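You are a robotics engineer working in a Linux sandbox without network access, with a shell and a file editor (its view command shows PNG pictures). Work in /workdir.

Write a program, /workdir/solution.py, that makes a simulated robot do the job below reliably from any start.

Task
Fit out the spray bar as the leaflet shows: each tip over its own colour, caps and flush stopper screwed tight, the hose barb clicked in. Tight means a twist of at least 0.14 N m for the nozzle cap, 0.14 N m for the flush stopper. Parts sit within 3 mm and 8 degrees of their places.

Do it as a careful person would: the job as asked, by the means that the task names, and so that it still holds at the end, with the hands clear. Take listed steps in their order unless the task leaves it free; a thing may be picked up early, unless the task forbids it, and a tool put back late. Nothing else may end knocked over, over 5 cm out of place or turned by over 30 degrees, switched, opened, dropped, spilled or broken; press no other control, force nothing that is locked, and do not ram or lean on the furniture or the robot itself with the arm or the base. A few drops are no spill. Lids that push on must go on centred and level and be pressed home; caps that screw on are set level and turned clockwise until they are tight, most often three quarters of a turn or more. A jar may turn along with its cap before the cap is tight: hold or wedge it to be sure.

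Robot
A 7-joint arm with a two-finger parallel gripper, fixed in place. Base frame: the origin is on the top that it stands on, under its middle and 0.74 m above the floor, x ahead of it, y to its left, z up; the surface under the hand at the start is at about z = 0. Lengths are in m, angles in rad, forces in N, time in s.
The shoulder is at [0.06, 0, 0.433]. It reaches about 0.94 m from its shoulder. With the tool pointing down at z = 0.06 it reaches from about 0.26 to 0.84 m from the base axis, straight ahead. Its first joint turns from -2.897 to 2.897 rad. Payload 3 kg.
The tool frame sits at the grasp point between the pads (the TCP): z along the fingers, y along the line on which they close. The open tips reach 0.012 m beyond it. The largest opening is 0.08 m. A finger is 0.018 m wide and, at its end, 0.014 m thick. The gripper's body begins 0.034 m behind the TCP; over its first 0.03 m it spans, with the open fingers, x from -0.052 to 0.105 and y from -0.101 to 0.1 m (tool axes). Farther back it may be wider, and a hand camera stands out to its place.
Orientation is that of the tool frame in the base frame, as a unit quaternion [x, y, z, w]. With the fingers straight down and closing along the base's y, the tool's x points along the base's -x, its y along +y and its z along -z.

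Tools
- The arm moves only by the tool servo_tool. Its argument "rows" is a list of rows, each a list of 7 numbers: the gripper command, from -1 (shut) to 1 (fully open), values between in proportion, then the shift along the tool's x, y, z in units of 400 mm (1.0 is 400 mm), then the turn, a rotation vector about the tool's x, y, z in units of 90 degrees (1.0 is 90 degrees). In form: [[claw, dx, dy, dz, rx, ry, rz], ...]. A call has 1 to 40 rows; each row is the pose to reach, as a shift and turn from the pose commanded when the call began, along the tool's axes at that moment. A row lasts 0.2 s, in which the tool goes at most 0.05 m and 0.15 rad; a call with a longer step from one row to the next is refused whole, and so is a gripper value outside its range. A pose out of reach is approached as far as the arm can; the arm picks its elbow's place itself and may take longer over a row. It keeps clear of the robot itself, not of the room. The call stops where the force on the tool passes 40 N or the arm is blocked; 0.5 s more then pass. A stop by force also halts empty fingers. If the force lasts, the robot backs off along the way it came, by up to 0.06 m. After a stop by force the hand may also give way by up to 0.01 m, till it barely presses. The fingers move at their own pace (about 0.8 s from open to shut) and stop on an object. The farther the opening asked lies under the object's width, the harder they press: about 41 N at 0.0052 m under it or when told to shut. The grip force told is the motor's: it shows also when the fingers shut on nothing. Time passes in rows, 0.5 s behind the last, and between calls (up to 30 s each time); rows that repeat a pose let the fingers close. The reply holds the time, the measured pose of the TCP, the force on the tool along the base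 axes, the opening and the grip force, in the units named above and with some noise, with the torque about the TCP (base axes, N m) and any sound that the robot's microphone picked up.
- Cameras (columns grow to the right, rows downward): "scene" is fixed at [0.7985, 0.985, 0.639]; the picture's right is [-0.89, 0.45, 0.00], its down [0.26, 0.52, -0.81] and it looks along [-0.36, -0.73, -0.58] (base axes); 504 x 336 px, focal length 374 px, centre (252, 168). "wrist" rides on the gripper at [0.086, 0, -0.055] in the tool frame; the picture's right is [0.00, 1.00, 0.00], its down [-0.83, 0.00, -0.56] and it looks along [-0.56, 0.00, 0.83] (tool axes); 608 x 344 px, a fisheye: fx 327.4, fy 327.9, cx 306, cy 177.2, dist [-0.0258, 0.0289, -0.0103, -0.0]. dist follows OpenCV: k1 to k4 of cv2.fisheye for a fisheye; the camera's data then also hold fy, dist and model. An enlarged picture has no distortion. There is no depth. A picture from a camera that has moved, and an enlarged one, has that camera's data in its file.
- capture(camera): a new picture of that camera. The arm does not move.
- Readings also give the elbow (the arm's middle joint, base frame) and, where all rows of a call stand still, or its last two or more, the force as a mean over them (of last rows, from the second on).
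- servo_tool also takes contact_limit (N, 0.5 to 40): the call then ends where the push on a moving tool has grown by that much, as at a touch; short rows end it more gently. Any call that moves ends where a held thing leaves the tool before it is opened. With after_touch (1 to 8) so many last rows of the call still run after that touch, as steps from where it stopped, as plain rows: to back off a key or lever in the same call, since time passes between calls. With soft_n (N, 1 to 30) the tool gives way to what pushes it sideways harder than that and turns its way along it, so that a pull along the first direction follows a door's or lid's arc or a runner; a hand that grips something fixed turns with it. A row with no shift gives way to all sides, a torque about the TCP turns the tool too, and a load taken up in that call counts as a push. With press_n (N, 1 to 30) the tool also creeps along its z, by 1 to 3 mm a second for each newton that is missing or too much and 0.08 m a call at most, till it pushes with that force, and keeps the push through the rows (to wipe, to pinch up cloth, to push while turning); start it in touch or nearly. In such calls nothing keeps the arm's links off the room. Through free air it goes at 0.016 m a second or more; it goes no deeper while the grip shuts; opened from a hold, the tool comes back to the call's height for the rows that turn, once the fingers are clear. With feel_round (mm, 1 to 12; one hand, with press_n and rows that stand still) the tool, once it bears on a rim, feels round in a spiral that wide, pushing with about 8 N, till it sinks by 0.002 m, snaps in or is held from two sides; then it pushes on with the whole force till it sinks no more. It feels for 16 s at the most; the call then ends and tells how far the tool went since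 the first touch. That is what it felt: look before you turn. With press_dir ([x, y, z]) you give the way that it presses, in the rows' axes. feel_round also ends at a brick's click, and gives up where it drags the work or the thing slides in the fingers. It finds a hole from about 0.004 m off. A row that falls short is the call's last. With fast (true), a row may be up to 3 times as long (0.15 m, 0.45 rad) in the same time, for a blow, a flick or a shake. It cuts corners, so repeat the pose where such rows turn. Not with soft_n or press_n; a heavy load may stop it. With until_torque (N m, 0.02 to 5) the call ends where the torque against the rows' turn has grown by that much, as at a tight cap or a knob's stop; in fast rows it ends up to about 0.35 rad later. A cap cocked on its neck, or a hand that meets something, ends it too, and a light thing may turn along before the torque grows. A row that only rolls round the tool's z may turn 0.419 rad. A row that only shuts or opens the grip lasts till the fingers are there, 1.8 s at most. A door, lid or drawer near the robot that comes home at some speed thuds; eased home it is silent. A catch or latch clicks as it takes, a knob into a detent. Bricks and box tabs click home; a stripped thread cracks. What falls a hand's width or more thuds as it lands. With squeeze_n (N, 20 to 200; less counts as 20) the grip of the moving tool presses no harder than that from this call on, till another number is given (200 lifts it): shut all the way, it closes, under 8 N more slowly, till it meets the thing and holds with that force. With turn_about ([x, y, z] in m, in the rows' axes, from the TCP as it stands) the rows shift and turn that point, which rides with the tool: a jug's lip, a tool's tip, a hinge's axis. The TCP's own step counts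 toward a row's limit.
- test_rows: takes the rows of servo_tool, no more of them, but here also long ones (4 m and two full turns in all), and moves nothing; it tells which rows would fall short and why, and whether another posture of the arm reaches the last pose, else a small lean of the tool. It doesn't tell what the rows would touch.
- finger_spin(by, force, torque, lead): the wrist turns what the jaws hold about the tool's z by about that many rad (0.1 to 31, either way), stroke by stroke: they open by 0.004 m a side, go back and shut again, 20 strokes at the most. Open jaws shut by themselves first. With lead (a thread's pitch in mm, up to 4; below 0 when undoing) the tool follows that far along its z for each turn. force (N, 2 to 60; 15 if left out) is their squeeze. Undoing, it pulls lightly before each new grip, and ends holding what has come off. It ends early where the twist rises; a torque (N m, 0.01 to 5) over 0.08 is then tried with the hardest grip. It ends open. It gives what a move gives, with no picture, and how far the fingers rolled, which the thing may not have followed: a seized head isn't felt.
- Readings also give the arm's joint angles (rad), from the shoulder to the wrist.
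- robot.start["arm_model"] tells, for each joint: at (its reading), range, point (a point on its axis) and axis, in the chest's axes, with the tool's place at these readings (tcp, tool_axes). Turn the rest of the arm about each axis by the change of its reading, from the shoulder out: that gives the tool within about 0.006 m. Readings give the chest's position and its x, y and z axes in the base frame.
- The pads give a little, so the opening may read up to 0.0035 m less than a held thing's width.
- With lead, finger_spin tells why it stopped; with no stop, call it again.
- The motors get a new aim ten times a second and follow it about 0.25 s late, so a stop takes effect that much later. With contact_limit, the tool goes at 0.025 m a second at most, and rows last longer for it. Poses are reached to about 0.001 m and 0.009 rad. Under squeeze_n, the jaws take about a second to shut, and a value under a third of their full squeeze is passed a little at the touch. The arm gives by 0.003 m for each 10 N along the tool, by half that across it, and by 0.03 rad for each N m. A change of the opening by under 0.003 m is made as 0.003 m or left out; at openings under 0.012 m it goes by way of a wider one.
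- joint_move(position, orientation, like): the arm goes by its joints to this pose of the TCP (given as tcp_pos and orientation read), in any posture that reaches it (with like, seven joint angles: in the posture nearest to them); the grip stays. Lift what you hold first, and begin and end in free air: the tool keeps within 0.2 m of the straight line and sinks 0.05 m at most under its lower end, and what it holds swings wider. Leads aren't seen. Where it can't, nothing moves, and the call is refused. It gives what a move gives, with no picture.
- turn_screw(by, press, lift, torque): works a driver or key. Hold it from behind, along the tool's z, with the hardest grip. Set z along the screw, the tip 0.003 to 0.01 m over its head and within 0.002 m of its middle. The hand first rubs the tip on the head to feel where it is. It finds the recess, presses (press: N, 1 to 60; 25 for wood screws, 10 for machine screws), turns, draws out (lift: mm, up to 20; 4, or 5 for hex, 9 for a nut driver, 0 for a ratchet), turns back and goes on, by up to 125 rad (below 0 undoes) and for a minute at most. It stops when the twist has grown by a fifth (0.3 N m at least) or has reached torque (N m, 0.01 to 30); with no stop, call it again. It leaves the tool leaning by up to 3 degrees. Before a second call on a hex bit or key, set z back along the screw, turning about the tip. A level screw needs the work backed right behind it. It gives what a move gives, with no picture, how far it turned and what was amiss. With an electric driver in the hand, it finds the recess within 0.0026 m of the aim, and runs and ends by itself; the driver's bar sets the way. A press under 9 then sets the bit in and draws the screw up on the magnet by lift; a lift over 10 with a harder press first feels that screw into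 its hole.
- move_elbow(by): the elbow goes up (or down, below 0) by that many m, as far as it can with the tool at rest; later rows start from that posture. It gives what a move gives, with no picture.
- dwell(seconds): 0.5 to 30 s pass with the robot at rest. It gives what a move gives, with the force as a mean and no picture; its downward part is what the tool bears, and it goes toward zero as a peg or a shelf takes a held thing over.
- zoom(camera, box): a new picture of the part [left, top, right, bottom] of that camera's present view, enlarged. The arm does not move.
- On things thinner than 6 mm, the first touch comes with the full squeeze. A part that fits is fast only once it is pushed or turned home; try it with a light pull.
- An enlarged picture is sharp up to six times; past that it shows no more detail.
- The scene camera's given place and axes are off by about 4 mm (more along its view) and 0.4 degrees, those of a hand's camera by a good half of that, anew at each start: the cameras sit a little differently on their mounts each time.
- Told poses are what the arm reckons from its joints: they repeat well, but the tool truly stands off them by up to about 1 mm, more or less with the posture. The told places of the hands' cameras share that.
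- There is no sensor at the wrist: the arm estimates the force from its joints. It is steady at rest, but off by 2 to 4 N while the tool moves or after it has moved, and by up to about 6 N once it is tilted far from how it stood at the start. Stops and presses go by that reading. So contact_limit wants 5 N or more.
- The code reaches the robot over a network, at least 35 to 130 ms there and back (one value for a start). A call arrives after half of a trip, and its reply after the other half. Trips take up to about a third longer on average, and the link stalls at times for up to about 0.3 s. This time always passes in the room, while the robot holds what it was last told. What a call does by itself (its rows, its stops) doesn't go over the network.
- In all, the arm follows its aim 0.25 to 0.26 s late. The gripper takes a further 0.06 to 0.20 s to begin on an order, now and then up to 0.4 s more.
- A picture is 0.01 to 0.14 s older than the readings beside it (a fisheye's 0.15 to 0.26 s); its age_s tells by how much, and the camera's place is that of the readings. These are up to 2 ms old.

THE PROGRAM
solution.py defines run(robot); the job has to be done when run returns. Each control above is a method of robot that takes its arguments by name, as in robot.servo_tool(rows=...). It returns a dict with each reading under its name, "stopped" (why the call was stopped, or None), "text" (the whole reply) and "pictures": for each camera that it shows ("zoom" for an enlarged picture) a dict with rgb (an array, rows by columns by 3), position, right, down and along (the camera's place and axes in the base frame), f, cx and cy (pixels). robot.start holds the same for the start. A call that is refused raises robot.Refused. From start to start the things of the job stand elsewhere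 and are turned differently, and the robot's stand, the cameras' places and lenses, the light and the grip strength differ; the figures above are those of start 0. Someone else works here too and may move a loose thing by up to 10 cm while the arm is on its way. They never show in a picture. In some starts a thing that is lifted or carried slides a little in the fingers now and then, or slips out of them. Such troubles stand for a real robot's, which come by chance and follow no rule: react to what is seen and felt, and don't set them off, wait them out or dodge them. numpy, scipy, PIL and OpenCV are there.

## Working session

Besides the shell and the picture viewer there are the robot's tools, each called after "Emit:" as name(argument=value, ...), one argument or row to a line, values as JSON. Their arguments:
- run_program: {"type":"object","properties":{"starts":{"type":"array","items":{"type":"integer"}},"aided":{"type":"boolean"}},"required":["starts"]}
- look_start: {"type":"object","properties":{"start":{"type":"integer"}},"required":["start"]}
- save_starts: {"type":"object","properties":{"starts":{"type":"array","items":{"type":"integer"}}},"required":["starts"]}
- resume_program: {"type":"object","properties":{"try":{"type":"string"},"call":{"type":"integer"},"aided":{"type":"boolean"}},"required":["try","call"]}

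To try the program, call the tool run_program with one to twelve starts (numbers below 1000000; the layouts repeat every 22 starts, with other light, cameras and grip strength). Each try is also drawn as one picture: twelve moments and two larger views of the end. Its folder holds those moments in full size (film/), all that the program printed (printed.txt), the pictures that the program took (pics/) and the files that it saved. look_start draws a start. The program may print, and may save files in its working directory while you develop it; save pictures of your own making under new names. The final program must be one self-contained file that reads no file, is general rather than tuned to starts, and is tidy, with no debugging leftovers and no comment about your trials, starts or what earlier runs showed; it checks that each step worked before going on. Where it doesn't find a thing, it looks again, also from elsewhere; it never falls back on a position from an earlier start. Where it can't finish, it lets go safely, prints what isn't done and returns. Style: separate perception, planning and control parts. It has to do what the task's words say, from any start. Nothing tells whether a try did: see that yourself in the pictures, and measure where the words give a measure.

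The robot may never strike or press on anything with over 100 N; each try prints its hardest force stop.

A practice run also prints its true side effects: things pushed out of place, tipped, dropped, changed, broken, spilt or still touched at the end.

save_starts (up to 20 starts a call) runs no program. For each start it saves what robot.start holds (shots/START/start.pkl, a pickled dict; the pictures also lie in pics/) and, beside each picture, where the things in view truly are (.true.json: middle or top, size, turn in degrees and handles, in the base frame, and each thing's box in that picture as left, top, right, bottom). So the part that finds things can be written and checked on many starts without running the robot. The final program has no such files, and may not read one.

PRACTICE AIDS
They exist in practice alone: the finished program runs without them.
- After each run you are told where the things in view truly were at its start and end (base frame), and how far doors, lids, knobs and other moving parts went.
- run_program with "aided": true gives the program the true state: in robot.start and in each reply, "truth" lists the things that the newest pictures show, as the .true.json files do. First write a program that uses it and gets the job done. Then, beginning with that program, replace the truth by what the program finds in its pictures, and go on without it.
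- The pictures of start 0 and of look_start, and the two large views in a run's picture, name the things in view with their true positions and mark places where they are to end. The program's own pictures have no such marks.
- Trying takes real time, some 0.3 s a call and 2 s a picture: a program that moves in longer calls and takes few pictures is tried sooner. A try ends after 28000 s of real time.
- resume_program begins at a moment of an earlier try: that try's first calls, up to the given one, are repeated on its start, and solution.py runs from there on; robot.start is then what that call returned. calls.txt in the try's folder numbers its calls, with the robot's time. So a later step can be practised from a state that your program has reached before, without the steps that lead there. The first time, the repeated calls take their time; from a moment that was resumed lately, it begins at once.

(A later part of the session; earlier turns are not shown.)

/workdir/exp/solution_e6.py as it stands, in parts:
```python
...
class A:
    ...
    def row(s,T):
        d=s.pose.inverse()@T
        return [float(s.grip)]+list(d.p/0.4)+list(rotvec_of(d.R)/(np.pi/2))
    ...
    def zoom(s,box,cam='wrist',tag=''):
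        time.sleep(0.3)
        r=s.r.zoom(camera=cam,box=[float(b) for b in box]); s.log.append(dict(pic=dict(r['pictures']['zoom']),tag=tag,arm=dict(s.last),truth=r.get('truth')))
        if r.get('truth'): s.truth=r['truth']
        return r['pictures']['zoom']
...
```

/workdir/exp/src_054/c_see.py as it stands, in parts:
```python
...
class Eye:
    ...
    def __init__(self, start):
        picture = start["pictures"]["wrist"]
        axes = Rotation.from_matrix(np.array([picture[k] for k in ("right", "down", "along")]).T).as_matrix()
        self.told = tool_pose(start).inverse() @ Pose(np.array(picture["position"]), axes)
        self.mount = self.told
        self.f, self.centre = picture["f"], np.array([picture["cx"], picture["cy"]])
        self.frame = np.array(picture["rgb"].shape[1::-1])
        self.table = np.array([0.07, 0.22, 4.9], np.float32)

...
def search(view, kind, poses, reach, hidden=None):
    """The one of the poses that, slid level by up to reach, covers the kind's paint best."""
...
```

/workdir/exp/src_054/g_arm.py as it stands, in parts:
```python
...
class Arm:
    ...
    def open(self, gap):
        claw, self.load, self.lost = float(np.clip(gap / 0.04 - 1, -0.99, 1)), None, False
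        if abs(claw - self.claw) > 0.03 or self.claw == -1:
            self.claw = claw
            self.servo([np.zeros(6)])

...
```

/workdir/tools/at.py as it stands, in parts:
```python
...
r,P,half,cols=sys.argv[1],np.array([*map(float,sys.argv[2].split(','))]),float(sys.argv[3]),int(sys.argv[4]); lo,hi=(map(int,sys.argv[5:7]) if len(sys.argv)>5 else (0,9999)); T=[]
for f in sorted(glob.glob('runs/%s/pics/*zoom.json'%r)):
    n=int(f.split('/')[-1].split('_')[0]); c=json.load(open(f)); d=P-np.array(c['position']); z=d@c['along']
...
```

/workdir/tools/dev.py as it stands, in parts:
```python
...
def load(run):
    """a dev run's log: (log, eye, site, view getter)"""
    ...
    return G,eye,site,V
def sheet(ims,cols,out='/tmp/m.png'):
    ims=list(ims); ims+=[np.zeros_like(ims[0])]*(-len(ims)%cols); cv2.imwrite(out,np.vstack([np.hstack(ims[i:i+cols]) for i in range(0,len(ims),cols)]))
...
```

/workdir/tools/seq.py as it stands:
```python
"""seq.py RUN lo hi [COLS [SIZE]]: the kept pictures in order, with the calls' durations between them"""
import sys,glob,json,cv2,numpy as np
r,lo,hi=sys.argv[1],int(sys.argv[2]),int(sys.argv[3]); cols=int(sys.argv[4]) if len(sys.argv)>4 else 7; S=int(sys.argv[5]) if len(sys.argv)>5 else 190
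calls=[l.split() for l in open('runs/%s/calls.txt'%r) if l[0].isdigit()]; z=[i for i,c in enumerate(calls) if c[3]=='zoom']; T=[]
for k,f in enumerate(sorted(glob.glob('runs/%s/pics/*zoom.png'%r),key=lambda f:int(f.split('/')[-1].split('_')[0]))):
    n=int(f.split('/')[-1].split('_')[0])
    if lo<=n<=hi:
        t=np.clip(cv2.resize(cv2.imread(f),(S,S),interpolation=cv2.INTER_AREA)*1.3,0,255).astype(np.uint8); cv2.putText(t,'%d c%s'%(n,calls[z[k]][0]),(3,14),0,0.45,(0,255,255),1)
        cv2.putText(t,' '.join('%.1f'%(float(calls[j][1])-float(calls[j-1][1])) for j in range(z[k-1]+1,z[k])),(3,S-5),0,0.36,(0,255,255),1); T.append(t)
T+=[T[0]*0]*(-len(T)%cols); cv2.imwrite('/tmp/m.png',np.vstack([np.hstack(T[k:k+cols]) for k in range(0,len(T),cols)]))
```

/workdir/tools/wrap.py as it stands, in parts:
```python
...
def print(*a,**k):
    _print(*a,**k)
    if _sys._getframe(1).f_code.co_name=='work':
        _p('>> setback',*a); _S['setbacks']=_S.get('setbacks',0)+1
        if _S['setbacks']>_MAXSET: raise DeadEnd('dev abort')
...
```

View /workdir/runs/054_start268/film.png

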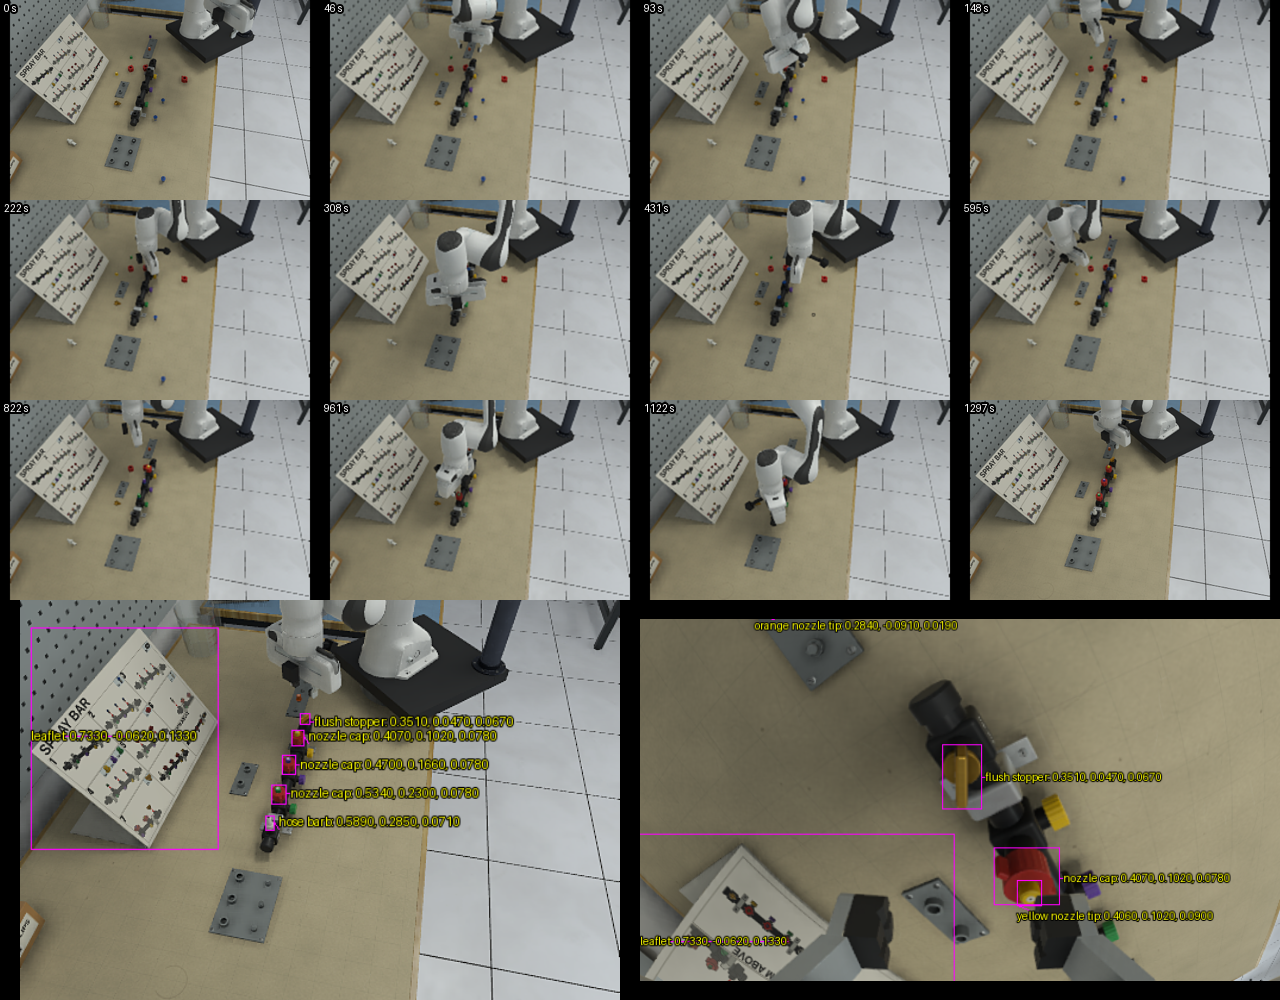

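```bash
cd /workdir && cat > tools/verify.py <<'E'
"""verify.py RUN:x,y,yawdeg ... : per nozzle, the last close picture with the seal showing and the last one at all"""
import sys,glob,json,cv2,numpy as np
rows=[]; S=125
for spec in sys.argv[1:]:
    r,at=spec.split(':'); x,y,a=map(float,at.split(',')); a=np.radians(a); row=[[],[]]
    F=sorted(glob.glob('runs/%s/pics/*zoom.json'%r),key=lambda f:int(f.split('/')[-1].split('_')[0])); C=[json.load(open(f)) for f in F]
    for al in (-0.09,0,0.09):
        P=np.array([x+al*np.cos(a),y+al*np.sin(a),0.083]); T=[]
        for f,c in zip(F,C):
            d=P-np.array(c['position']); z=d@c['along']
            if not 0.03<z<0.22: continue
            u,v=c['cx']+c['f']*(d@c['right'])/z,c['cy']+c['f']*(d@c['down'])/z
            im=cv2.imread(f[:-4]+'png')
            if abs(u/im.shape[1]-0.5)<0.12 and abs(v/im.shape[0]-0.5)<0.12:
                s=S/2/(c['f']/z*0.026); t=cv2.warpAffine(im,np.array([[s,0,S/2-s*u],[0,s,S/2-s*v]]),(S,S),flags=cv2.INTER_AREA)
                h=cv2.cvtColor(t[S//2-22:S//2+22,S//2-22:S//2+22],cv2.COLOR_BGR2HSV); blue=((abs(h[...,0].astype(int)-108)<9)&(h[...,1]>110)&(h[...,2]>40)).sum()
                t=np.clip(t*1.4,0,255).astype(np.uint8); cv2.putText(t,r[-3:]+' '+f.split('/')[-1].split('_')[0],(2,11),0,0.38,(0,255,255),1); T.append((blue,t))
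        row[0].append([t for b,t in T if b>60][-1]); row[1].append(T[-1][1])
    rows.append(np.hstack(row[0]+row[1]))
rows+=[rows[0]*0]*(len(rows)%2)
cv2.imwrite('/tmp/m.png',np.vstack([np.hstack(rows[k:k+2]) for k in range(0,len(rows),2)]))
E
python3 tools/verify.py 054_start262:0.506,0.201,45 054_start263:0.506,0.201,45 054_start264:0.435,0.272,45 054_start265:0.47,0.166,45 054_start266:0.45,-0.215,0 054_start267:0.506,0.201,45 054_start268:0.47,0.166,45 054_start269:0.435,0.272,45 054_start270:0.435,0.272,45 054_start271:0.4,-0.165,0 054_start272:0.506,0.201,45 054_start273:0.45,-0.165,0 && echo ok
```

```text
ok
```

View /tmp/m.png

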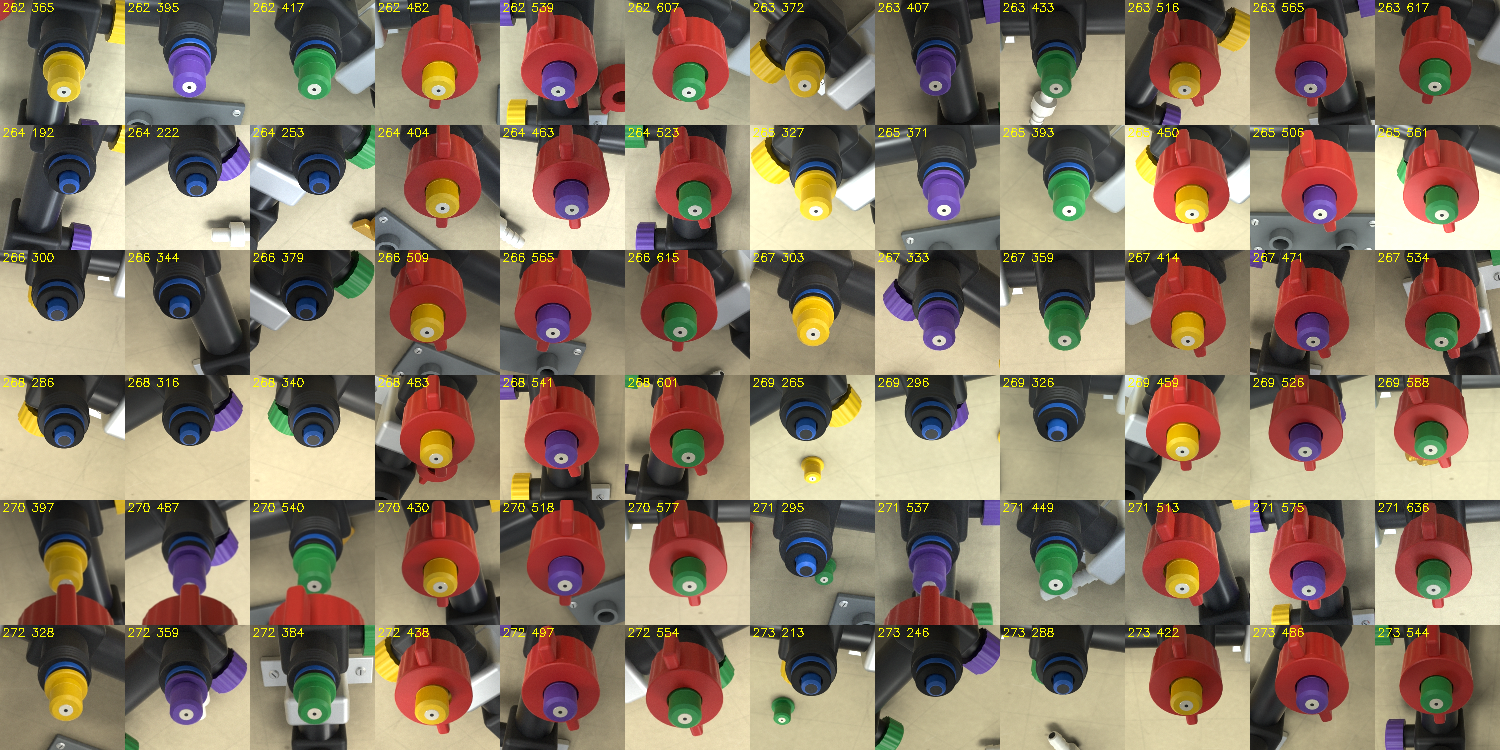

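```bash
cd /workdir
head -3 runs/054_start268/calls.txt; python3 tools/seq.py 054_start268 185 262 10 150 && echo ok
```

```text
1 1.0 s servo_tool
2 2.4 s servo_tool
3 8.8 s joint_move
ok
```

View /tmp/m.png

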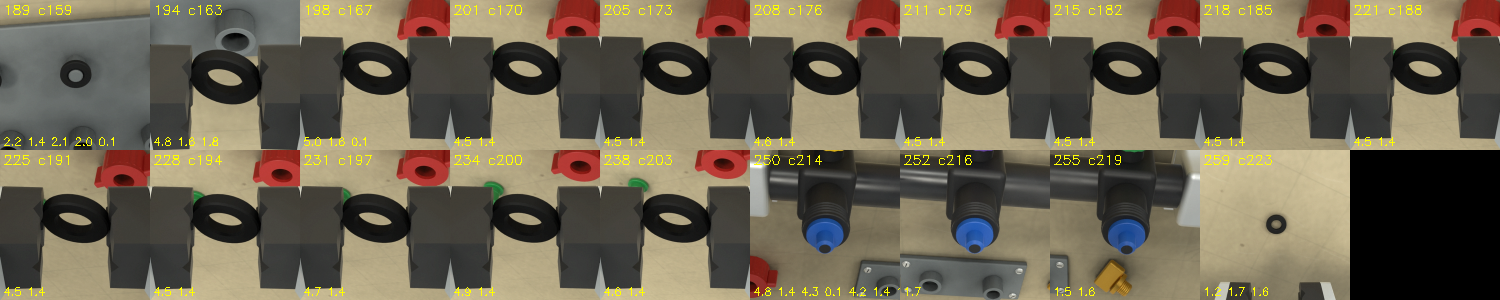

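```bash
cd /workdir && python3 tools/seq.py 054_start269 205 300 12 125 && cp /tmp/m.png /tmp/a.png && python3 tools/seq.py 054_start271 205 320 12 125 && python3 -c "
import cv2,numpy as np
cv2.imwrite('/tmp/m.png',np.vstack([cv2.imread('/tmp/a.png'),cv2.imread('/tmp/m.png')]))" && echo ok; sed -n 330,459p src/d_find.py
```

```text
ok
                         loose)
        clearly_better = other.match > max(best.match + 0.08, min(0.75, firm.match + 0.25))
        if (clearly_better and other.match * len(outline(view, other, ())[0]) > 22
                and (load.kind is SEAL or paint_agrees(view, other, ()) > paint_agrees(view, firm, ()) - 0.1)):
            best = other
    return Thing(load.kind, view.tool.inverse() @ best.pose, best.match) if best.match > 0.5 else load


def in_hand(thing, tool):
    return Thing(thing.kind, tool.inverse() @ thing.pose, thing.match)


def squared(load):
    """A part that lies nearly square to the pads is set quite square by them."""
    axis = load.pose.axis
    if abs(axis[1]) > 0.15:
        return load
    return Thing(load.kind, load.pose.turned(np.cross(axis, unit(axis * [1, 0, 1])), np.array([0, 0, 0.006])))


def is_bare(view, site, port):
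    """Whether a port shows its dark bore, and nothing of a strainer in it."""
    strainer = Thing(STRAINER, site.seat(STRAINER, port))
    return find_bore(view, site.bar, port, MM) is not None and paint_agrees(view, strainer, ()) < 0.1


def seal_state(view, seal, site, port):
    """Whether the blue of the strainer shows the seal "flat" or "askew" on it, or "missing"."""
    strainer, = site.on(port)
    body = [(piece, pose) for piece, pose in site.bar.solids
            if np.linalg.norm(pose.apply(piece.points.mean(0)) - seal.middle) < 0.06]
    if paint_agrees(view, strainer, body) > 0.86:
        return "missing"
    hanging = [seal.pose.turned(0.5 * flat(angle), seal.middle).shifted(3.9 * MM * UP)
               for angle in np.radians(np.arange(0, 360, 45))]
    level, *cocked = (paint_agrees(view, strainer, body + Thing(SEAL, pose).solids) for pose in [seal.pose] + hanging)
    return "flat" if level > max(0.53, max(cocked) - 0.05) else "askew"


def sits_right(view, thing, site):
    """The part as the view shows it, if it sits level where it should; else None."""
    spread, seen = (0.4 * MM, 0.4 * MM, 2 * MM, 0.03, 0.03, 0.15), Thing(thing.kind, thing.pose, 0.0)
    for spin in np.radians((0, 20, -20, 40, -40, 60, -60, 80, -80) if thing.kind.winged else (0,)):
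        if seen.match < 0.8:
            other = fit([view], Thing(thing.kind, thing.pose.turned(spin * UP)), spread,
                        others=site.fixtures, reach=2.5 * MM)
            seen = max(seen, other, key=lambda found: found.match)
    off, tilt = seen.pose.p - thing.pose.p, angle_between(seen.pose.axis, UP)
    if seen.match > 0.55 and np.hypot(*off[:2]) < 2 * MM and abs(off[2]) < 2 * MM and tilt < 0.1:
        return Thing(thing.kind, Pose(thing.pose.p, turn(heading(seen.pose.R[:, 0]) * UP)), seen.match)
    return None


REACH = 1.02                 # parts farther than this from the base axis are of no use


class Site:
    """What is known of the workplace so far."""

    def __init__(self):
        self.bar, self.leaflet, self.racks = None, None, {}
        self.loose, self.fitted = [], []
        self.unchecked = {}      # for a port, the part on top of it that isn't yet known to be home
        self.tried = []          # working poses of the tool; if one is wanted again, it has done no good

    @property
    def furniture(self):
        return STAND + self.bar.solids + [(piece, pose) for rack, pose in self.racks.items() for piece in rack.pieces]

    @property
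    def fixtures(self):
        """The solids that stay where they are, and may hide a loose part."""
        leaflet = [(LEAFLET, self.leaflet)] if self.leaflet else []
        return self.furniture + leaflet + [solid for thing in self.fitted for solid in thing.solids]

    def on(self, port):
        """The parts that are fitted on a port."""
        return [thing for thing in self.fitted if np.linalg.norm((thing.middle - self.bar.mouth(port))[:2]) < 0.01]

    def floors(self, thing):
        """The heights at which a part may rest where it is: the table's, and a rack's within its reach."""
        near = any(np.all(np.abs(pose.local(thing.middle)[:2]) < np.array(rack.size) * MM / 2 + thing.kind.size)
                   for rack, pose in self.racks.items())
        pegged = near and thing.kind is SEAL and thing.standing
        return self.bar.level + np.array([0] + [PLATE] * bool(near) + [SHOULDER] * bool(pegged))

    def engulfs(self, thing):
        """Whether a seal would lie inside the furniture: a socket's mouth looks much like one."""
        points = thing.pose.apply(thing.kind.points)
        inside = [np.all(pose.local(points) @ piece.planes[:, :3].T + piece.planes[:, 3] < 0, axis=1)
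                  for piece, pose in self.furniture]
        return thing.kind is SEAL and np.any(inside, axis=0).mean() > 0.5

    def around(self, thing):
        """The solids near a thing, without its own."""
        near = [other for other in self.loose
                if other is not thing and np.linalg.norm(other.middle - thing.middle) < 0.1]
        return self.fixtures + [solid for other in near for solid in other.solids]

    def distrust(self):
        """Counts the parts that lie loosely on top of the nozzles as unchecked again."""
        for port in NOZZLES:
            parts = self.on(port)
            if parts and parts[-1].kind is not CAP and port not in self.unchecked:
                self.fitted.remove(self.unchecked.setdefault(port, parts[-1]))

    def seat(self, kind, port, home=False):
        return Pose(self.bar.mouth(port, port.top - kind.heights[1 + home]), np.eye(3))

    def note(self, thing):
        """Adds a part, in place of those that were seen there before."""
        same = [other for other in self.loose
                if np.linalg.norm((other.middle - thing.middle)[:2]) < max(other.kind.size, thing.kind.size)]
        if all(other.kind is thing.kind or other.match < thing.match for other in same):
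            self.loose = [other for other in self.loose if other not in same] + [thing]

    def take_in(self, view, missing=None):
        """Notes the parts that a view shows, and forgets those that it shows to be gone.

        Parts that lean, and seals on edge, are looked for only while such a one is missing: dark nooks look alike.
        """
        self.loose = [thing for thing in self.loose if not is_gone(view, thing, self.around(thing))]
        for kind in KINDS:
            rests = None if kind is missing else kind.rests[:1] if kind is SEAL else kind.rests
            for thing in spot(view, kind, self.bar.level + (0.01 if kind is SEAL else 0.002), self.fixtures, rests):
                if thing.match > (0.7 if kind is SEAL else 0.55) and np.hypot(*thing.middle[:2]) < REACH:
                    self.note(thing)

    def forget(self, thing):
        self.loose = [other for other in self.loose if other is not thing]
```

```bash
cd /workdir && sed -n 190,330p src/d_find.py
```

```text
def fit_firmly(views, thing, firm, loose, **options):
    """Fits with the firm spread, unless the loose one explains the pictures clearly better."""
    first = fit(views, thing, firm, **options)
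    second = fit(views, thing, loose, **options) if first.match < 0.9 else first
    return second if second.match > first.match + 0.08 else first


def crossing(views, points):
    """Where the views' lines of sight through the points meet, and by how much they miss each other."""
    origins = np.array([view.camera.p for view in views])
    across = np.array([np.eye(3) - np.outer(ray, ray) for ray in unit(np.array(points) - origins)])
    point = np.linalg.solve(across.sum(0) + 1e-3 * np.eye(3),
                            np.einsum("nij,nj->i", across, origins) + 1e-3 * points[0])
    return point, np.linalg.norm(np.einsum("nij,nj->ni", across, point - origins), axis=1).max()


def looming(solids, level):
    """The solids that may hide a part at that level. It shows in front of lower ones, and of the racks.

    On top of the bar, it may dip into a port's mouth.
    """
    return [(piece, pose) for piece, pose in solids
            if pose.apply(piece.points)[:, 2].max() > level + (8 * MM if level > 0.05 else 2 * MM)
            and not any(piece in rack.pieces for rack in RACKS)]


def identify(views, kind, place, others, reach, rests=None):
    """The likeliest way in which a part of the kind lies within reach of the place.

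    If no rests are given, its usual ones are tried; if none of these fits well, it may lean on something.
    """
    def lying(rest):
        guesses = [search(view, kind, resting_poses(kind, rest, place), reach, mask)
                   for view, mask in zip(views, hidden)]
        guess = max(guesses, key=lambda thing: thing.match)
        if guess.match <= 0.3:
            return None
        middle, miss = crossing(views, [thing.middle for thing in guesses])
        if miss < 2.5 * MM and min(thing.match for thing in guesses) > 0.3:
            guess = Thing(kind, guess.pose.shifted(middle - guess.middle), guess.match)
        tilts = (0.005, 0.08) if rest in kind.rests else (0.12, 0.25)
        thing = fit_firmly(views, guess, *((4 * MM, 4 * MM, 4 * MM, tilt, tilt, 0.2) for tilt in tilts), others=others)
        usual = 1.0 if rest == kind.rests[0] else 0.92 if rest in kind.rests else 0.86
        return Thing(kind, thing.pose, np.sqrt(thing.match * guess.match) * usual * marks_agree(views, thing))

    hidden = [view.cover(looming(others, place[2]), 0.8 * MM * view.scale(place)) for view in views]
    found = list(filter(None, map(lying, rests or kind.rests)))
    if not rests and all(thing.match < 0.72 for thing in found):
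        found += filter(None, map(lying, kind.slants))
    return max(found, key=lambda thing: thing.match, default=None)


def marks_agree(views, thing):
    """A cap's outline is the same either way up; its closed end shows a small dark hole in a plain face."""
    if thing.kind is not CAP or abs(thing.pose.axis[2]) < 0.8:
        return 1.0
    height = 20 * MM if thing.pose.axis[2] > 0 else 0
    circles = [thing.pose.apply(ring(radius * MM, height)) for radius in (5, 9.5, 13.4)]
    hole, face, rim = (np.mean([np.median(sample(view.tone[..., 2], view.project(circle))) for view in views])
                       for circle in circles)
    closed = face - hole > 0.15 and abs(face - rim) < 0.15
    return 1.0 if closed == (height > 0) else 0.7


def brass_or_yellow(patch):
    """The two share their hue; over a whole patch of tones, brass is the redder."""
    red, yellow, _ = np.median(patch, axis=0)
    return "brass" if red - 0.1 * yellow > 0.07 else "yellow"


def spot(view, kind, level, others, rests):
    """All parts of the kind that a view shows in one of these rests, clear of the known solids."""
    hidden = view.cover(looming(others, level) + view.fingers,
                        1.5 * MM * view.scale(view.on_level(view.frame / 2, level)) + 1)
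    mask = (view.evidence(kind.paint) > 0.5) & ~hidden
    count, labels, stats, middles = cv2.connectedComponentsWithStats(mask.astype(np.uint8))
    things = []
    for label in sorted(range(1, count), key=lambda label: -stats[label, cv2.CC_STAT_AREA]):
        place = view.on_level(middles[label], level + min(kind.centre[2], 0.01)) * [1, 1, 0] + level * UP
        share = stats[label, cv2.CC_STAT_AREA] / (kind.size * view.scale(place)) ** 2
        if not 0.25 < share < 6:
            continue
        if kind.paint in ("brass", "yellow") and kind.paint != brass_or_yellow(view.tone[labels == label]):
            continue
        thing = identify([view], kind, place, others, 0.8 * kind.size + 6 * MM, rests)
        if thing and thing.match > 0.4 and all(np.linalg.norm(thing.middle - t.middle) > kind.size for t in things):
            things.append(thing)
    return things


def visible_share(view, thing, others):
    """How much of a thing's outline the view can show."""
    return len(outline(view, thing, others)[0]) * 0.7 * MM / (4.5 * thing.kind.size)


def is_gone(view, thing, others):
    """Whether the view has a clear sight of a thing's place, and shows none of its paint there."""
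    pixels = view.project(thing.pose.apply(thing.kind.points))
    if view.camera.local(thing.middle)[2] < 0.05 or not view.holds(pixels).all():
        return False
    painted = view.cover([(piece, pose) for piece, pose in thing.solids if piece.paint])
    shown = painted & ~view.cover(looming(others, thing.floor) + view.fingers, 2)
    return shown.sum() > 0.5 * painted.sum() and view.evidence(thing.kind.paint)[shown].mean() < 0.1


def paint_agrees(view, thing, others):
    """How well the pixels in a thing's paint agree with those where it should show among the others, within 2 mm."""
    cell = 0.3 * MM * view.scale(thing.middle)
    pixels = view.project(thing.middle) + cell * np.stack(np.meshgrid(*[np.arange(-80, 81)] * 2), -1)
    rays, solids = view.rays(pixels[7:-7, 7:-7]).reshape(-1, 3), thing.solids + list(others) + view.fingers
    entries = np.array([piece.entry(pose.local(view.camera.p), rays @ pose.R) for piece, pose in solids])
    painted = np.array([piece.paint == thing.kind.paint for piece, _ in solids])
    expected = (painted[entries.argmin(0)] & np.isfinite(entries.min(0))).reshape(147, 147).astype(np.float32)
    seen = (sample(view.evidence(thing.kind.paint), pixels) > 0.5).astype(np.float32)
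    both = cv2.matchTemplate(seen, expected, cv2.TM_CCORR).max()
    return both / max(expected.sum() + seen.sum() - both, 1)


def fit_in_hand(view, load):
    """Where a held part truly sits in the fingers, given where it was thought to; it may have slid or swung."""
    def fit_from(start, spread):
        return max((fit([view], Thing(shape, start), spread, axes, reach=2.5 * MM) for shape in shapes),
                   key=lambda thing: thing.match)

    axes, pose, slides = view.tool.R, view.tool @ load.pose, (0, -4 * MM, 4 * MM)
    if load.kind is SEAL:
        pose = pose.turned((heading(load.pose.R[1]) - np.pi / 2) * pose.axis)
        shapes, sideways, enough = OVALS, (0,), 0.9
        tight = (0.15 * MM, 0.3 * MM, 1.5 * MM, 0.04, 0.008, 0.03)
        loose = (0.3 * MM, 0.4 * MM, 2.5 * MM, 0.25, 0.1, 0.05)
    else:
        shapes, sideways, enough = (load.kind,), slides, 0.5
        tight = (0.4 * MM, 0.3 * MM, 0.3 * MM, 0.02, 0.008, 0.03)
        loose = (1.5 * MM, 0.4 * MM, 1.5 * MM, 0.03, 0.1, 0.05)
    best = firm = fit_from(pose, tight)
    for tries, (swing, x, z) in enumerate(itertools.product((0, -0.2, 0.2, -0.45, 0.45), sideways, slides)):
        if best.match > (0.72 if tries else enough):
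            break
        other = fit_from(pose.turned(swing * axes[:, 1], view.tool.apply([0, 0, 0.006])).shifted(axes @ [x, 0, z]),
                         loose)
```

View /tmp/m.png

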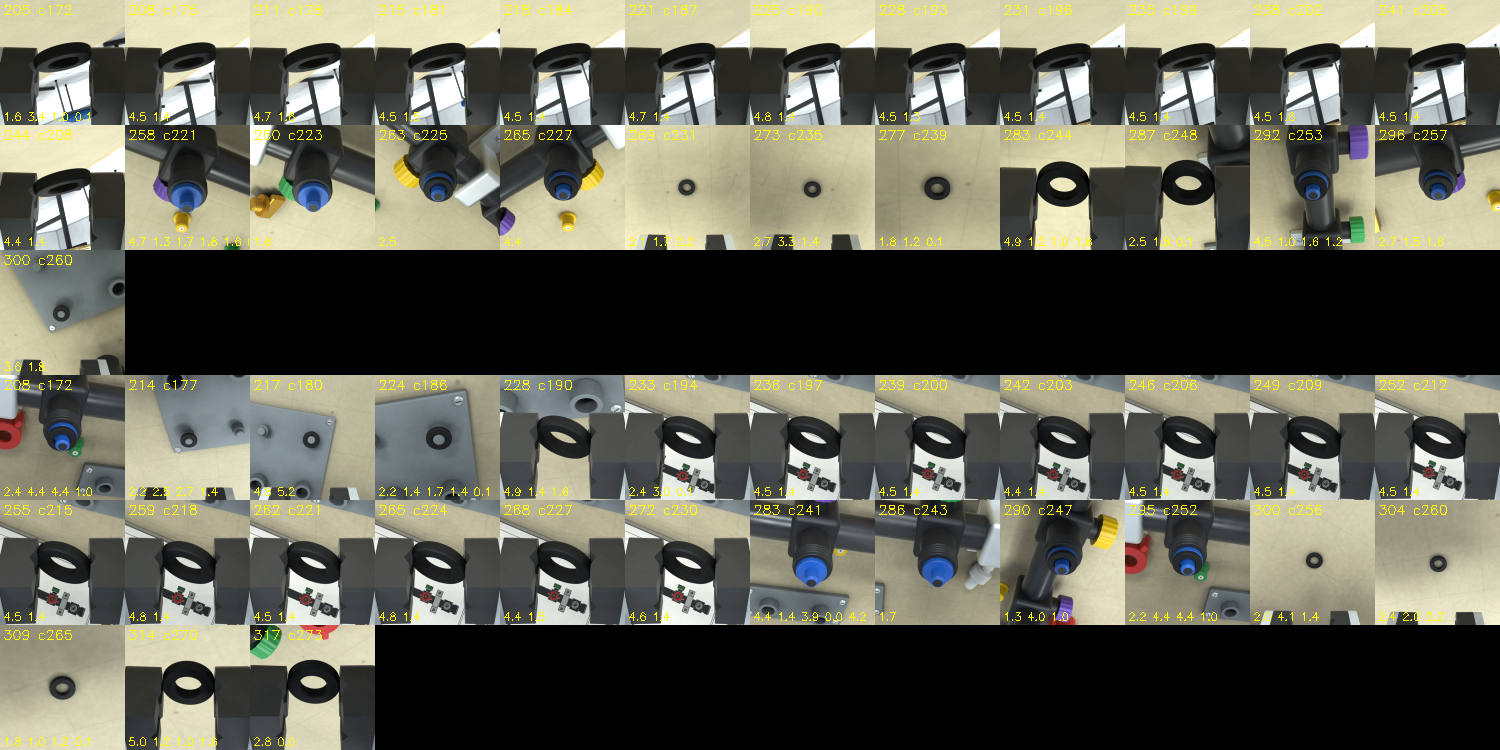

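```bash
cd /workdir && cat > /tmp/sealstat.py <<'E'
import glob,re
out=[]
for f in sorted(glob.glob('runs/0[345]*/trace.txt')):
    if int(f[5:8])<36: continue
    L=open(f).read().split('\n'); heads=[k for k,l in enumerate(L) if l.startswith('>> ')]
    for i,k in enumerate(heads):
        if L[k].startswith('>> pick <seal') and i+2<len(heads) and L[heads[i+1]].startswith('>> put'):
            pick=[l for l in L[k:heads[i+1]] if 'in hand' in l]; put=L[heads[i+1]:heads[i+2]]
            go=[l for l in put if l.strip().startswith('go ')]
            tilt=int(re.search(r'tilt(\d+)',pick[-1]).group(1)) if pick else -1
            pitch=re.search(r'pitch(-?\d+)',go[0]).group(1) if go else None
            hov=[int(re.search(r'tilt(\d+)',l).group(1)) for l in put if 'in hand' in l]
            n=sum('feel_along' in l for l in put); nxt=[L[h][3:28] for h in heads[i+2:i+5]]
            if 'DROP' in nxt[0]: continue
            out.append((tilt,pitch,hov[:1],n,f[5:17],nxt))
print(len(out),'first try:',sum(o[3]==1 for o in out))
import collections
print(collections.Counter((min(o[0]//4*4,24),o[3]==1 and 'check_seal' in o[5][0] and not any('pat' in x or 'scan' in x for x in o[5][1:2])) for o in out))
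for o in sorted(out,key=lambda o:-o[0]):
    if o[0]>=9 or o[3]>1 or (o[2] and o[2][0]>8): print(o)
E
python3 /tmp/sealstat.py | cut -c1-190 | head -70
```

```text
161 first try: 143
Counter({(0, True): 71, (4, True): 40, (0, False): 19, (8, True): 10, (4, False): 6, (12, False): 4, (20, False): 3, (12, True): 3, (16, True): 2, (20, True): 1, (24, False): 1, (16, False):
(25, None, [], 0, '049_start247', ['setback seal, third nozzl', 'lay_down [499.3 334.9  78', 'do strainer third nozzle'])
(22, '3', [1], 1, '042_start192', ['check_seal <seal [533.9 2', 'do yellow tip first nozzl', 'pick <yellow tip [433.7  '])
(22, '-10', [0], 1, '049_start242', ['check_seal <seal [434.7 2', 'pat_down <seal [434.7 272', 'do seal third nozzle'])
(21, None, [], 0, '041_start183', ['setback seal, middle nozz', 'lay_down [ 400.3 -165.   ', 'do strainer middle nozzle'])
(20, '30', [0], 3, '049_start245', ['check_seal <seal [442.1 1', 'do seal middle nozzle', 'pick <seal [682.7 407.5  '])
(19, '-12', [0], 1, '039_start133', ['check_seal <seal [407.  1', 'do seal middle nozzle', 'pick <seal [683.4 407.2  '])
(19, '4', [0], 1, '050_start249', ['check_seal <seal [ 490.3 ', 'do yellow tip first nozzl', 'pick <yellow tip [ 426.  '])
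(18, None, [], 0, '053_start257', ['setback seal, first nozzl', 'lay_down [335.7  32.6  78', 'do strainer first nozzle'])
(14, '2', [0], 1, '049_start247', ['check_seal <seal [435.6 2', 'do seal third nozzle', 'pick <seal [550.1 258.2  '])
(14, '3', [0], 0, '049_start247', ['setback seal, third nozzl', 'scan [0.501  0.3371 0.139', 'do seal first nozzle'])
(14, '4', [1], 2, '050_start249', ['check_seal <seal [ 310.3 ', 'do seal middle nozzle', 'pick <seal [ 670.3 -144. '])
(13, '2', [0], 2, '041_start185', ['check_seal <seal [ 450.7 ', 'do seal third nozzle', 'pick <seal [ 720.7 -144.9'])
(13, '-18', [1], 1, '050_start252', ['check_seal <seal [442.1 1', 'do seal middle nozzle', 'pick <seal [682.9 406.8  '])
(12, '15', [0], 1, '046_start210', ['check_seal <seal [ 208.5 ', 'do seal middle nozzle', 'pick <seal [ 548.  -682.4'])
(12, '-14', [0], 1, '049_start246', ['check_seal <seal [470.3 1', 'pat_down <seal [470.3 166', 'pat_down <seal [470.3 166'])
(11, '28', [0], 1, '046_start212', ['check_seal <seal [336.  2', 'do seal middle nozzle', 'pick <seal [610.9 549.3  '])
(10, '3', [0], 1, '046_start210', ['check_seal <seal [ 335.8 ', 'do yellow tip first nozzl', 'pick <yellow tip [  97.6 '])
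(9, '3', [0], 1, '041_start176', ['check_seal <seal [435.3 2', 'do seal third nozzle', 'pick <seal [612.2 477.7  '])
(9, '-9', [0], 1, '041_start186', ['check_seal <seal [506.1 2', 'do seal third nozzle', 'pick <seal [753.8 477.3  '])
(9, '-6', [0], 1, '050_start248', ['check_seal <seal [498.3 3', 'do yellow tip first nozzl', 'pick <yellow tip [373.6  '])
(8, '1', [13], 1, '041_start179', ['check_seal <seal [569.6 2', 'do yellow tip first nozzl', 'pick <yellow tip [490.4 1'])
(6, '13', [2], 3, '046_start218', ['check_seal <seal [442.  1', 'pat_down <seal [442.  138', 'do seal middle nozzle'])
(5, '13', [2], 3, '042_start194', ['check_seal <seal [ 410.4 ', 'do seal middle nozzle', 'pick <seal [ 770.6 -195.2'])
(1, '13', [0], 2, '039_start136', ['check_seal <seal [407.1 1', 'do seal middle nozzle', 'pick <seal [683.  406.2  '])
(1, '13', [0], 2, '041_start181', ['check_seal <seal [435.3 2', 'do seal third nozzle', 'pick <seal [612.1 477.2  '])
(1, '1', [1], 2, '041_start182', ['check_seal <seal [435.  2', 'do seal third nozzle', 'pick <seal [683.1 548.1  '])
(1, '25', [21], 1, '042_start195', ['check_seal <seal [463.3 2', 'scan [0.4633 0.2296 0.080', 'setback seal, third nozzl'])
```

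```bash
cd /workdir && sed -n 545,634p runs/054_start267/calls.txt | awk '{printf "%s:%s:%s  ", $1,$2,substr($4,1,5)}'; echo; python3 tools/seq.py 054_start267 560 720 12 125 && echo ok; grep -h -B8 "no free way" runs/04[6-9]*/trace.txt runs/05[0]*/trace.txt runs/053_start257/trace.txt | grep -vE "steer dq|^     #.*view" | cut -c1-170 | tail -70
```

```text
545:1017.6:servo  546:1019.2:servo  547:1021.0:servo  548:1023.7:joint  549:1025.1:servo  550:1025.5:zoom  551:1029.7:servo  552:1031.9:servo  553:1032.3:zoom  554:1036.5:servo  555:1039.1:servo  556:1043.7:servo  557:1043.8:test_  558:1044.1:zoom  559:1049.0:servo  560:1050.1:servo  561:1051.9:servo  562:1052.3:zoom  563:1056.5:servo  564:1058.7:servo  565:1058.8:test_  566:1062.9:servo  567:1063.9:servo  568:1065.5:servo  569:1067.7:servo  570:1068.0:zoom  571:1073.8:servo  572:1074.2:zoom  573:1078.2:servo  574:1080.5:servo  575:1082.2:servo  576:1082.3:test_  577:1082.7:zoom  578:1087.6:servo  579:1089.2:servo  580:1091.0:servo  581:1091.4:zoom  582:1093.4:servo  583:1098.8:servo  584:1098.8:test_  585:1099.2:zoom  586:1103.8:servo  587:1105.3:servo  588:1106.8:servo  589:1107.2:zoom  590:1108.3:servo  591:1109.7:servo  592:1114.9:servo  593:1115.9:servo  594:1115.9:test_  595:1120.1:servo  596:1122.5:servo  597:1123.3:servo  598:1124.6:servo  599:1128.8:servo  600:1130.4:servo  601:1132.9:servo  602:1133.7:servo  603:1135.0:servo  604:1139.2:servo  605:1140.8:servo  606:1143.3:servo  607:1144.3:servo  608:1145.7:servo  609:1150.6:servo  610:1151.8:servo  611:1154.4:servo  612:1155.1:servo  613:1156.3:servo  614:1160.1:servo  615:1161.7:servo  616:1164.0:servo  617:1164.8:servo  618:1166.2:servo  619:1172.4:servo  620:1174.0:servo  621:1176.3:servo  622:1177.1:servo  623:1178.3:servo  624:1182.1:servo  625:1183.7:servo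  626:1186.0:servo  627:1186.8:servo  628:1188.0:servo  629:1188.8:servo  630:1191.3:servo  631:1192.4:servo  632:1193.8:servo  633:1194.2:zoom  634:1196.7:servo  
ok
  ! go Setback no free way leads there
  ! check_seat Setback no free way leads there
  ! do Setback no free way leads there
>> setback green tip, third nozzle: no free way leads there
--
     #823 servo 7  t1390 [201.5 372.6  65. ] F [0.2, -0.7, 1.1] Mz 0.05 gap 36.4 q7 1.948  ["out of reach, approached as far as the arm can: row 1 (row 1: the arm would m
     #824 servo 7  t1390 [201.4 372.6  65. ] F [0.1, -0.7, 1.3] Mz 0.05 gap 36.4 q7 1.948  ["out of reach, approached as far as the arm can: row 1 (row 1: the arm would m
     #825 servo 7  t1391 [201.5 372.6  65. ] F [0.1, -0.6, 1.2] Mz 0.05 gap 36.4 q7 1.948  ["out of reach, approached as far as the arm can: row 1 (row 1: the arm would m
     #826 servo 7  t1392 [201.5 372.6  65. ] F [0.1, -0.8, 1.1] Mz 0.04 gap 36.4 q7 1.948  ["out of reach, approached as far as the arm can: row 1 (row 1: the arm would m
  ! go Setback no free way leads there
  ! examine Setback no free way leads there
  ! do Setback no free way leads there
>> setback hose barb, IN: no free way leads there
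--
     #830 servo 7  t1396 [201.5 372.5  64.9] F [0.2, -0.7, 1.2] Mz 0.05 gap 79.4 q7 1.948  ["out of reach, approached as far as the arm can: row 1 (row 1: the arm would m
     #831 servo 7  t1397 [201.5 372.5  64.9] F [0.1, -0.7, 1.2] Mz 0.05 gap 79.4 q7 1.948  ["out of reach, approached as far as the arm can: row 1 (row 1: the arm would m
     #832 servo 7  t1398 [201.5 372.5  64.9] F [0.1, -0.6, 1.2] Mz 0.05 gap 79.4 q7 1.948  ["out of reach, approached as far as the arm can: row 1 (row 1: the arm would m
     #833 servo 2  t1399 [201.5 372.5  64.9] F [0.2, -0.7, 1.1] Mz 0.06 gap 79.4 q7 1.948  ["out of reach, approached as far as the arm can: row 1 (row 1: the arm would m
  ! go Setback no free way leads there
--
     #836 servo 2  t1401 [201.5 372.5  64.9] F [0.2, -0.7, 1.1] Mz 0.05 gap 79.4 q7 1.948  ["out of reach, approached as far as the arm can: row 1 (row 1: the arm would m
     #837 servo 7  t1402 [201.5 372.5  64.9] F [0.2, -0.8, 1.3] Mz 0.06 gap 79.4 q7 1.948  ["out of reach, approached as far as the arm can: row 1 (row 1: the arm would m
     #838 servo 7  t1403 [201.5 372.5  64.9] F [0.1, -0.7, 1.2] Mz 0.06 gap 79.4 q7 1.948  ["out of reach, approached as far as the arm can: row 1 (row 1: the arm would m
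     #839 servo 7  t1404 [201.5 372.5  64.9] F [0.1, -0.7, 1.2] Mz 0.06 gap 79.4 q7 1.948  ["out of reach, approached as far as the arm can: row 1 (row 1: the arm would m
  ! go Setback no free way leads there
--
     #842 servo 7  t1406 [201.5 372.5  64.9] F [0.3, -0.7, 1.0] Mz 0.05 gap 79.4 q7 1.948  ["out of reach, approached as far as the arm can: row 1 (row 1: the arm would m
     #843 servo 7  t1407 [201.5 372.5  64.9] F [0.1, -0.7, 1.3] Mz 0.05 gap 79.4 q7 1.948  ["out of reach, approached as far as the arm can: row 1 (row 1: the arm would m
     #844 servo 7  t1408 [201.5 372.5  64.9] F [0.1, -0.7, 1.3] Mz 0.05 gap 79.4 q7 1.948  ["out of reach, approached as far as the arm can: row 1 (row 1: the arm would m
     #845 servo 7  t1409 [201.5 372.5  64.9] F [0.2, -0.7, 1.1] Mz 0.05 gap 79.4 q7 1.948  ["out of reach, approached as far as the arm can: row 1 (row 1: the arm would m
  ! go Setback no free way leads there
--
     #848 servo 7  t1411 [201.5 372.6  64.9] F [0.1, -0.5, 1.3] Mz 0.03 gap 79.4 q7 1.948  ["out of reach, approached as far as the arm can: row 1 (row 1: the arm would m
     #849 servo 7  t1412 [201.5 372.5  64.9] F [0.1, -0.6, 1.2] Mz 0.05 gap 79.4 q7 1.948  ["out of reach, approached as far as the arm can: row 1 (row 1: the arm would m
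     #850 servo 7  t1413 [201.5 372.5  64.9] F [0.2, -0.8, 1.1] Mz 0.06 gap 79.4 q7 1.948  ["out of reach, approached as far as the arm can: row 1 (row 1: the arm would m
     #851 servo 7  t1414 [201.5 372.5  64.9] F [0.1, -0.8, 1.1] Mz 0.04 gap 79.4 q7 1.948  ["out of reach, approached as far as the arm can: row 1 (row 1: the arm would m
  ! go Setback no free way leads there
  ! go Setback no free way leads there
--
     #242 joint 0  t477 [269.7 180.2 246.7] F [1.8, 0.0, -0.4] Mz -0.23 gap 79.9 q7 -0.141 qerr0.02  (3.7s)
   go [30] -> <way [270.1 179.9 246.7] c0.1 pitch-34 yaw60 n1 gap80> (3.7s)
   take_in <view 75> strainer -> None (1.1s)
     #244 joint 0  t482 [678.6 610.6 247.1] F [1.6, 0.3, -1.3] Mz -0.01 gap 79.9 q7 -1.965 qerr0.02  (3.9s)
   go [30] -> <way [678.3 610.6 246.7] c0.2 pitch-34 yaw180 n1 gap80> (4.0s)
   take_in <view 76> strainer -> None (1.1s)
  ! go Setback no free way leads there
--
   fit [<view 66>] <seal [611.1 337.1  16.1] fl14.6 tilt0 yaw1 m1.00> moved [ 0.3 -0.  -0. ]
     #263 servo 21 {'contact_limit': 7} t526 [612.5 336.2  26.8] F [0.5, 0.8, -0.6] Mz 0.04 gap 28.5 q7 -0.173   (3.0s)
   feel_along [[611.1 337.1  85.6] [611.1 337.1  25.6]] -> 0.0000 (3.0s)
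     #264 servo 1 {'squeeze_n': 20} t528 [612.1 336.6  26.8] F [0.0, 1.4, -0.5] Mz 0.0 gap 15.6 q7 -0.175   (1.6s)
     #265 servo 6  t530 [611.9 336.3  86.9] F [1.4, 0.8, -0.1] Mz 0.03 gap 15.6 q7 -0.182   (2.9s)
   in hand <seal [610.8 336.9  78.4] fl74.4 tilt18 yaw49 m1.00> moved [ 0.   0.1 -2.2] [ 15.3   9.4 -47.6] (0.3s)
>> put [335.7  32.6  78.5] first nozzle
  ! go Setback no free way leads there
  ! put Setback no free way leads there
  ! do Setback no free way leads there
>> setback seal, first nozzle: no free way leads there
--
   fit [<view 274>] <flush stopper [359.5 256.3   8.1] fl-0.6 tilt114 yaw85 m0.99> moved [-0.3 -0.2 -0.1]
     #1248 servo 21 {'contact_limit': 7} t2375 [361.8 264.3  16.6] F [-0.3, 0.6, 0.2] Mz 0.21 gap 42.9 q7 -3.22   (3.6s)
   feel_along [[360.3 264.4  75.4] [360.3 264.4  15.4]] -> 0.0000 (3.7s)
     #1249 servo 1 {'squeeze_n': 200} t2376 [361.8 264.3  16.7] F [-0.3, 0.5, 0.5] Mz 0.22 gap 28.9 q7 -3.22   (1.0s)
     #1250 servo 6  t2378 [361.3 264.   75.7] F [0.1, -0.4, -0.5] Mz 0.04 gap 28.9 q7 -3.281   (2.0s)
   in hand <flush stopper [359.5 255.8  67.5] fl58.8 tilt114 yaw85 m0.83> moved [-0.3  0.  -0.2] [ 0.2  0.2 -0.1] (0.0s)
>> put [280.6 -22.7  58.5] FLUSH
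  ! go Setback no free way leads there
  ! put Setback no free way leads there
  ! do Setback no free way leads there
>> setback flush stopper, FLUSH: no free way leads there
```

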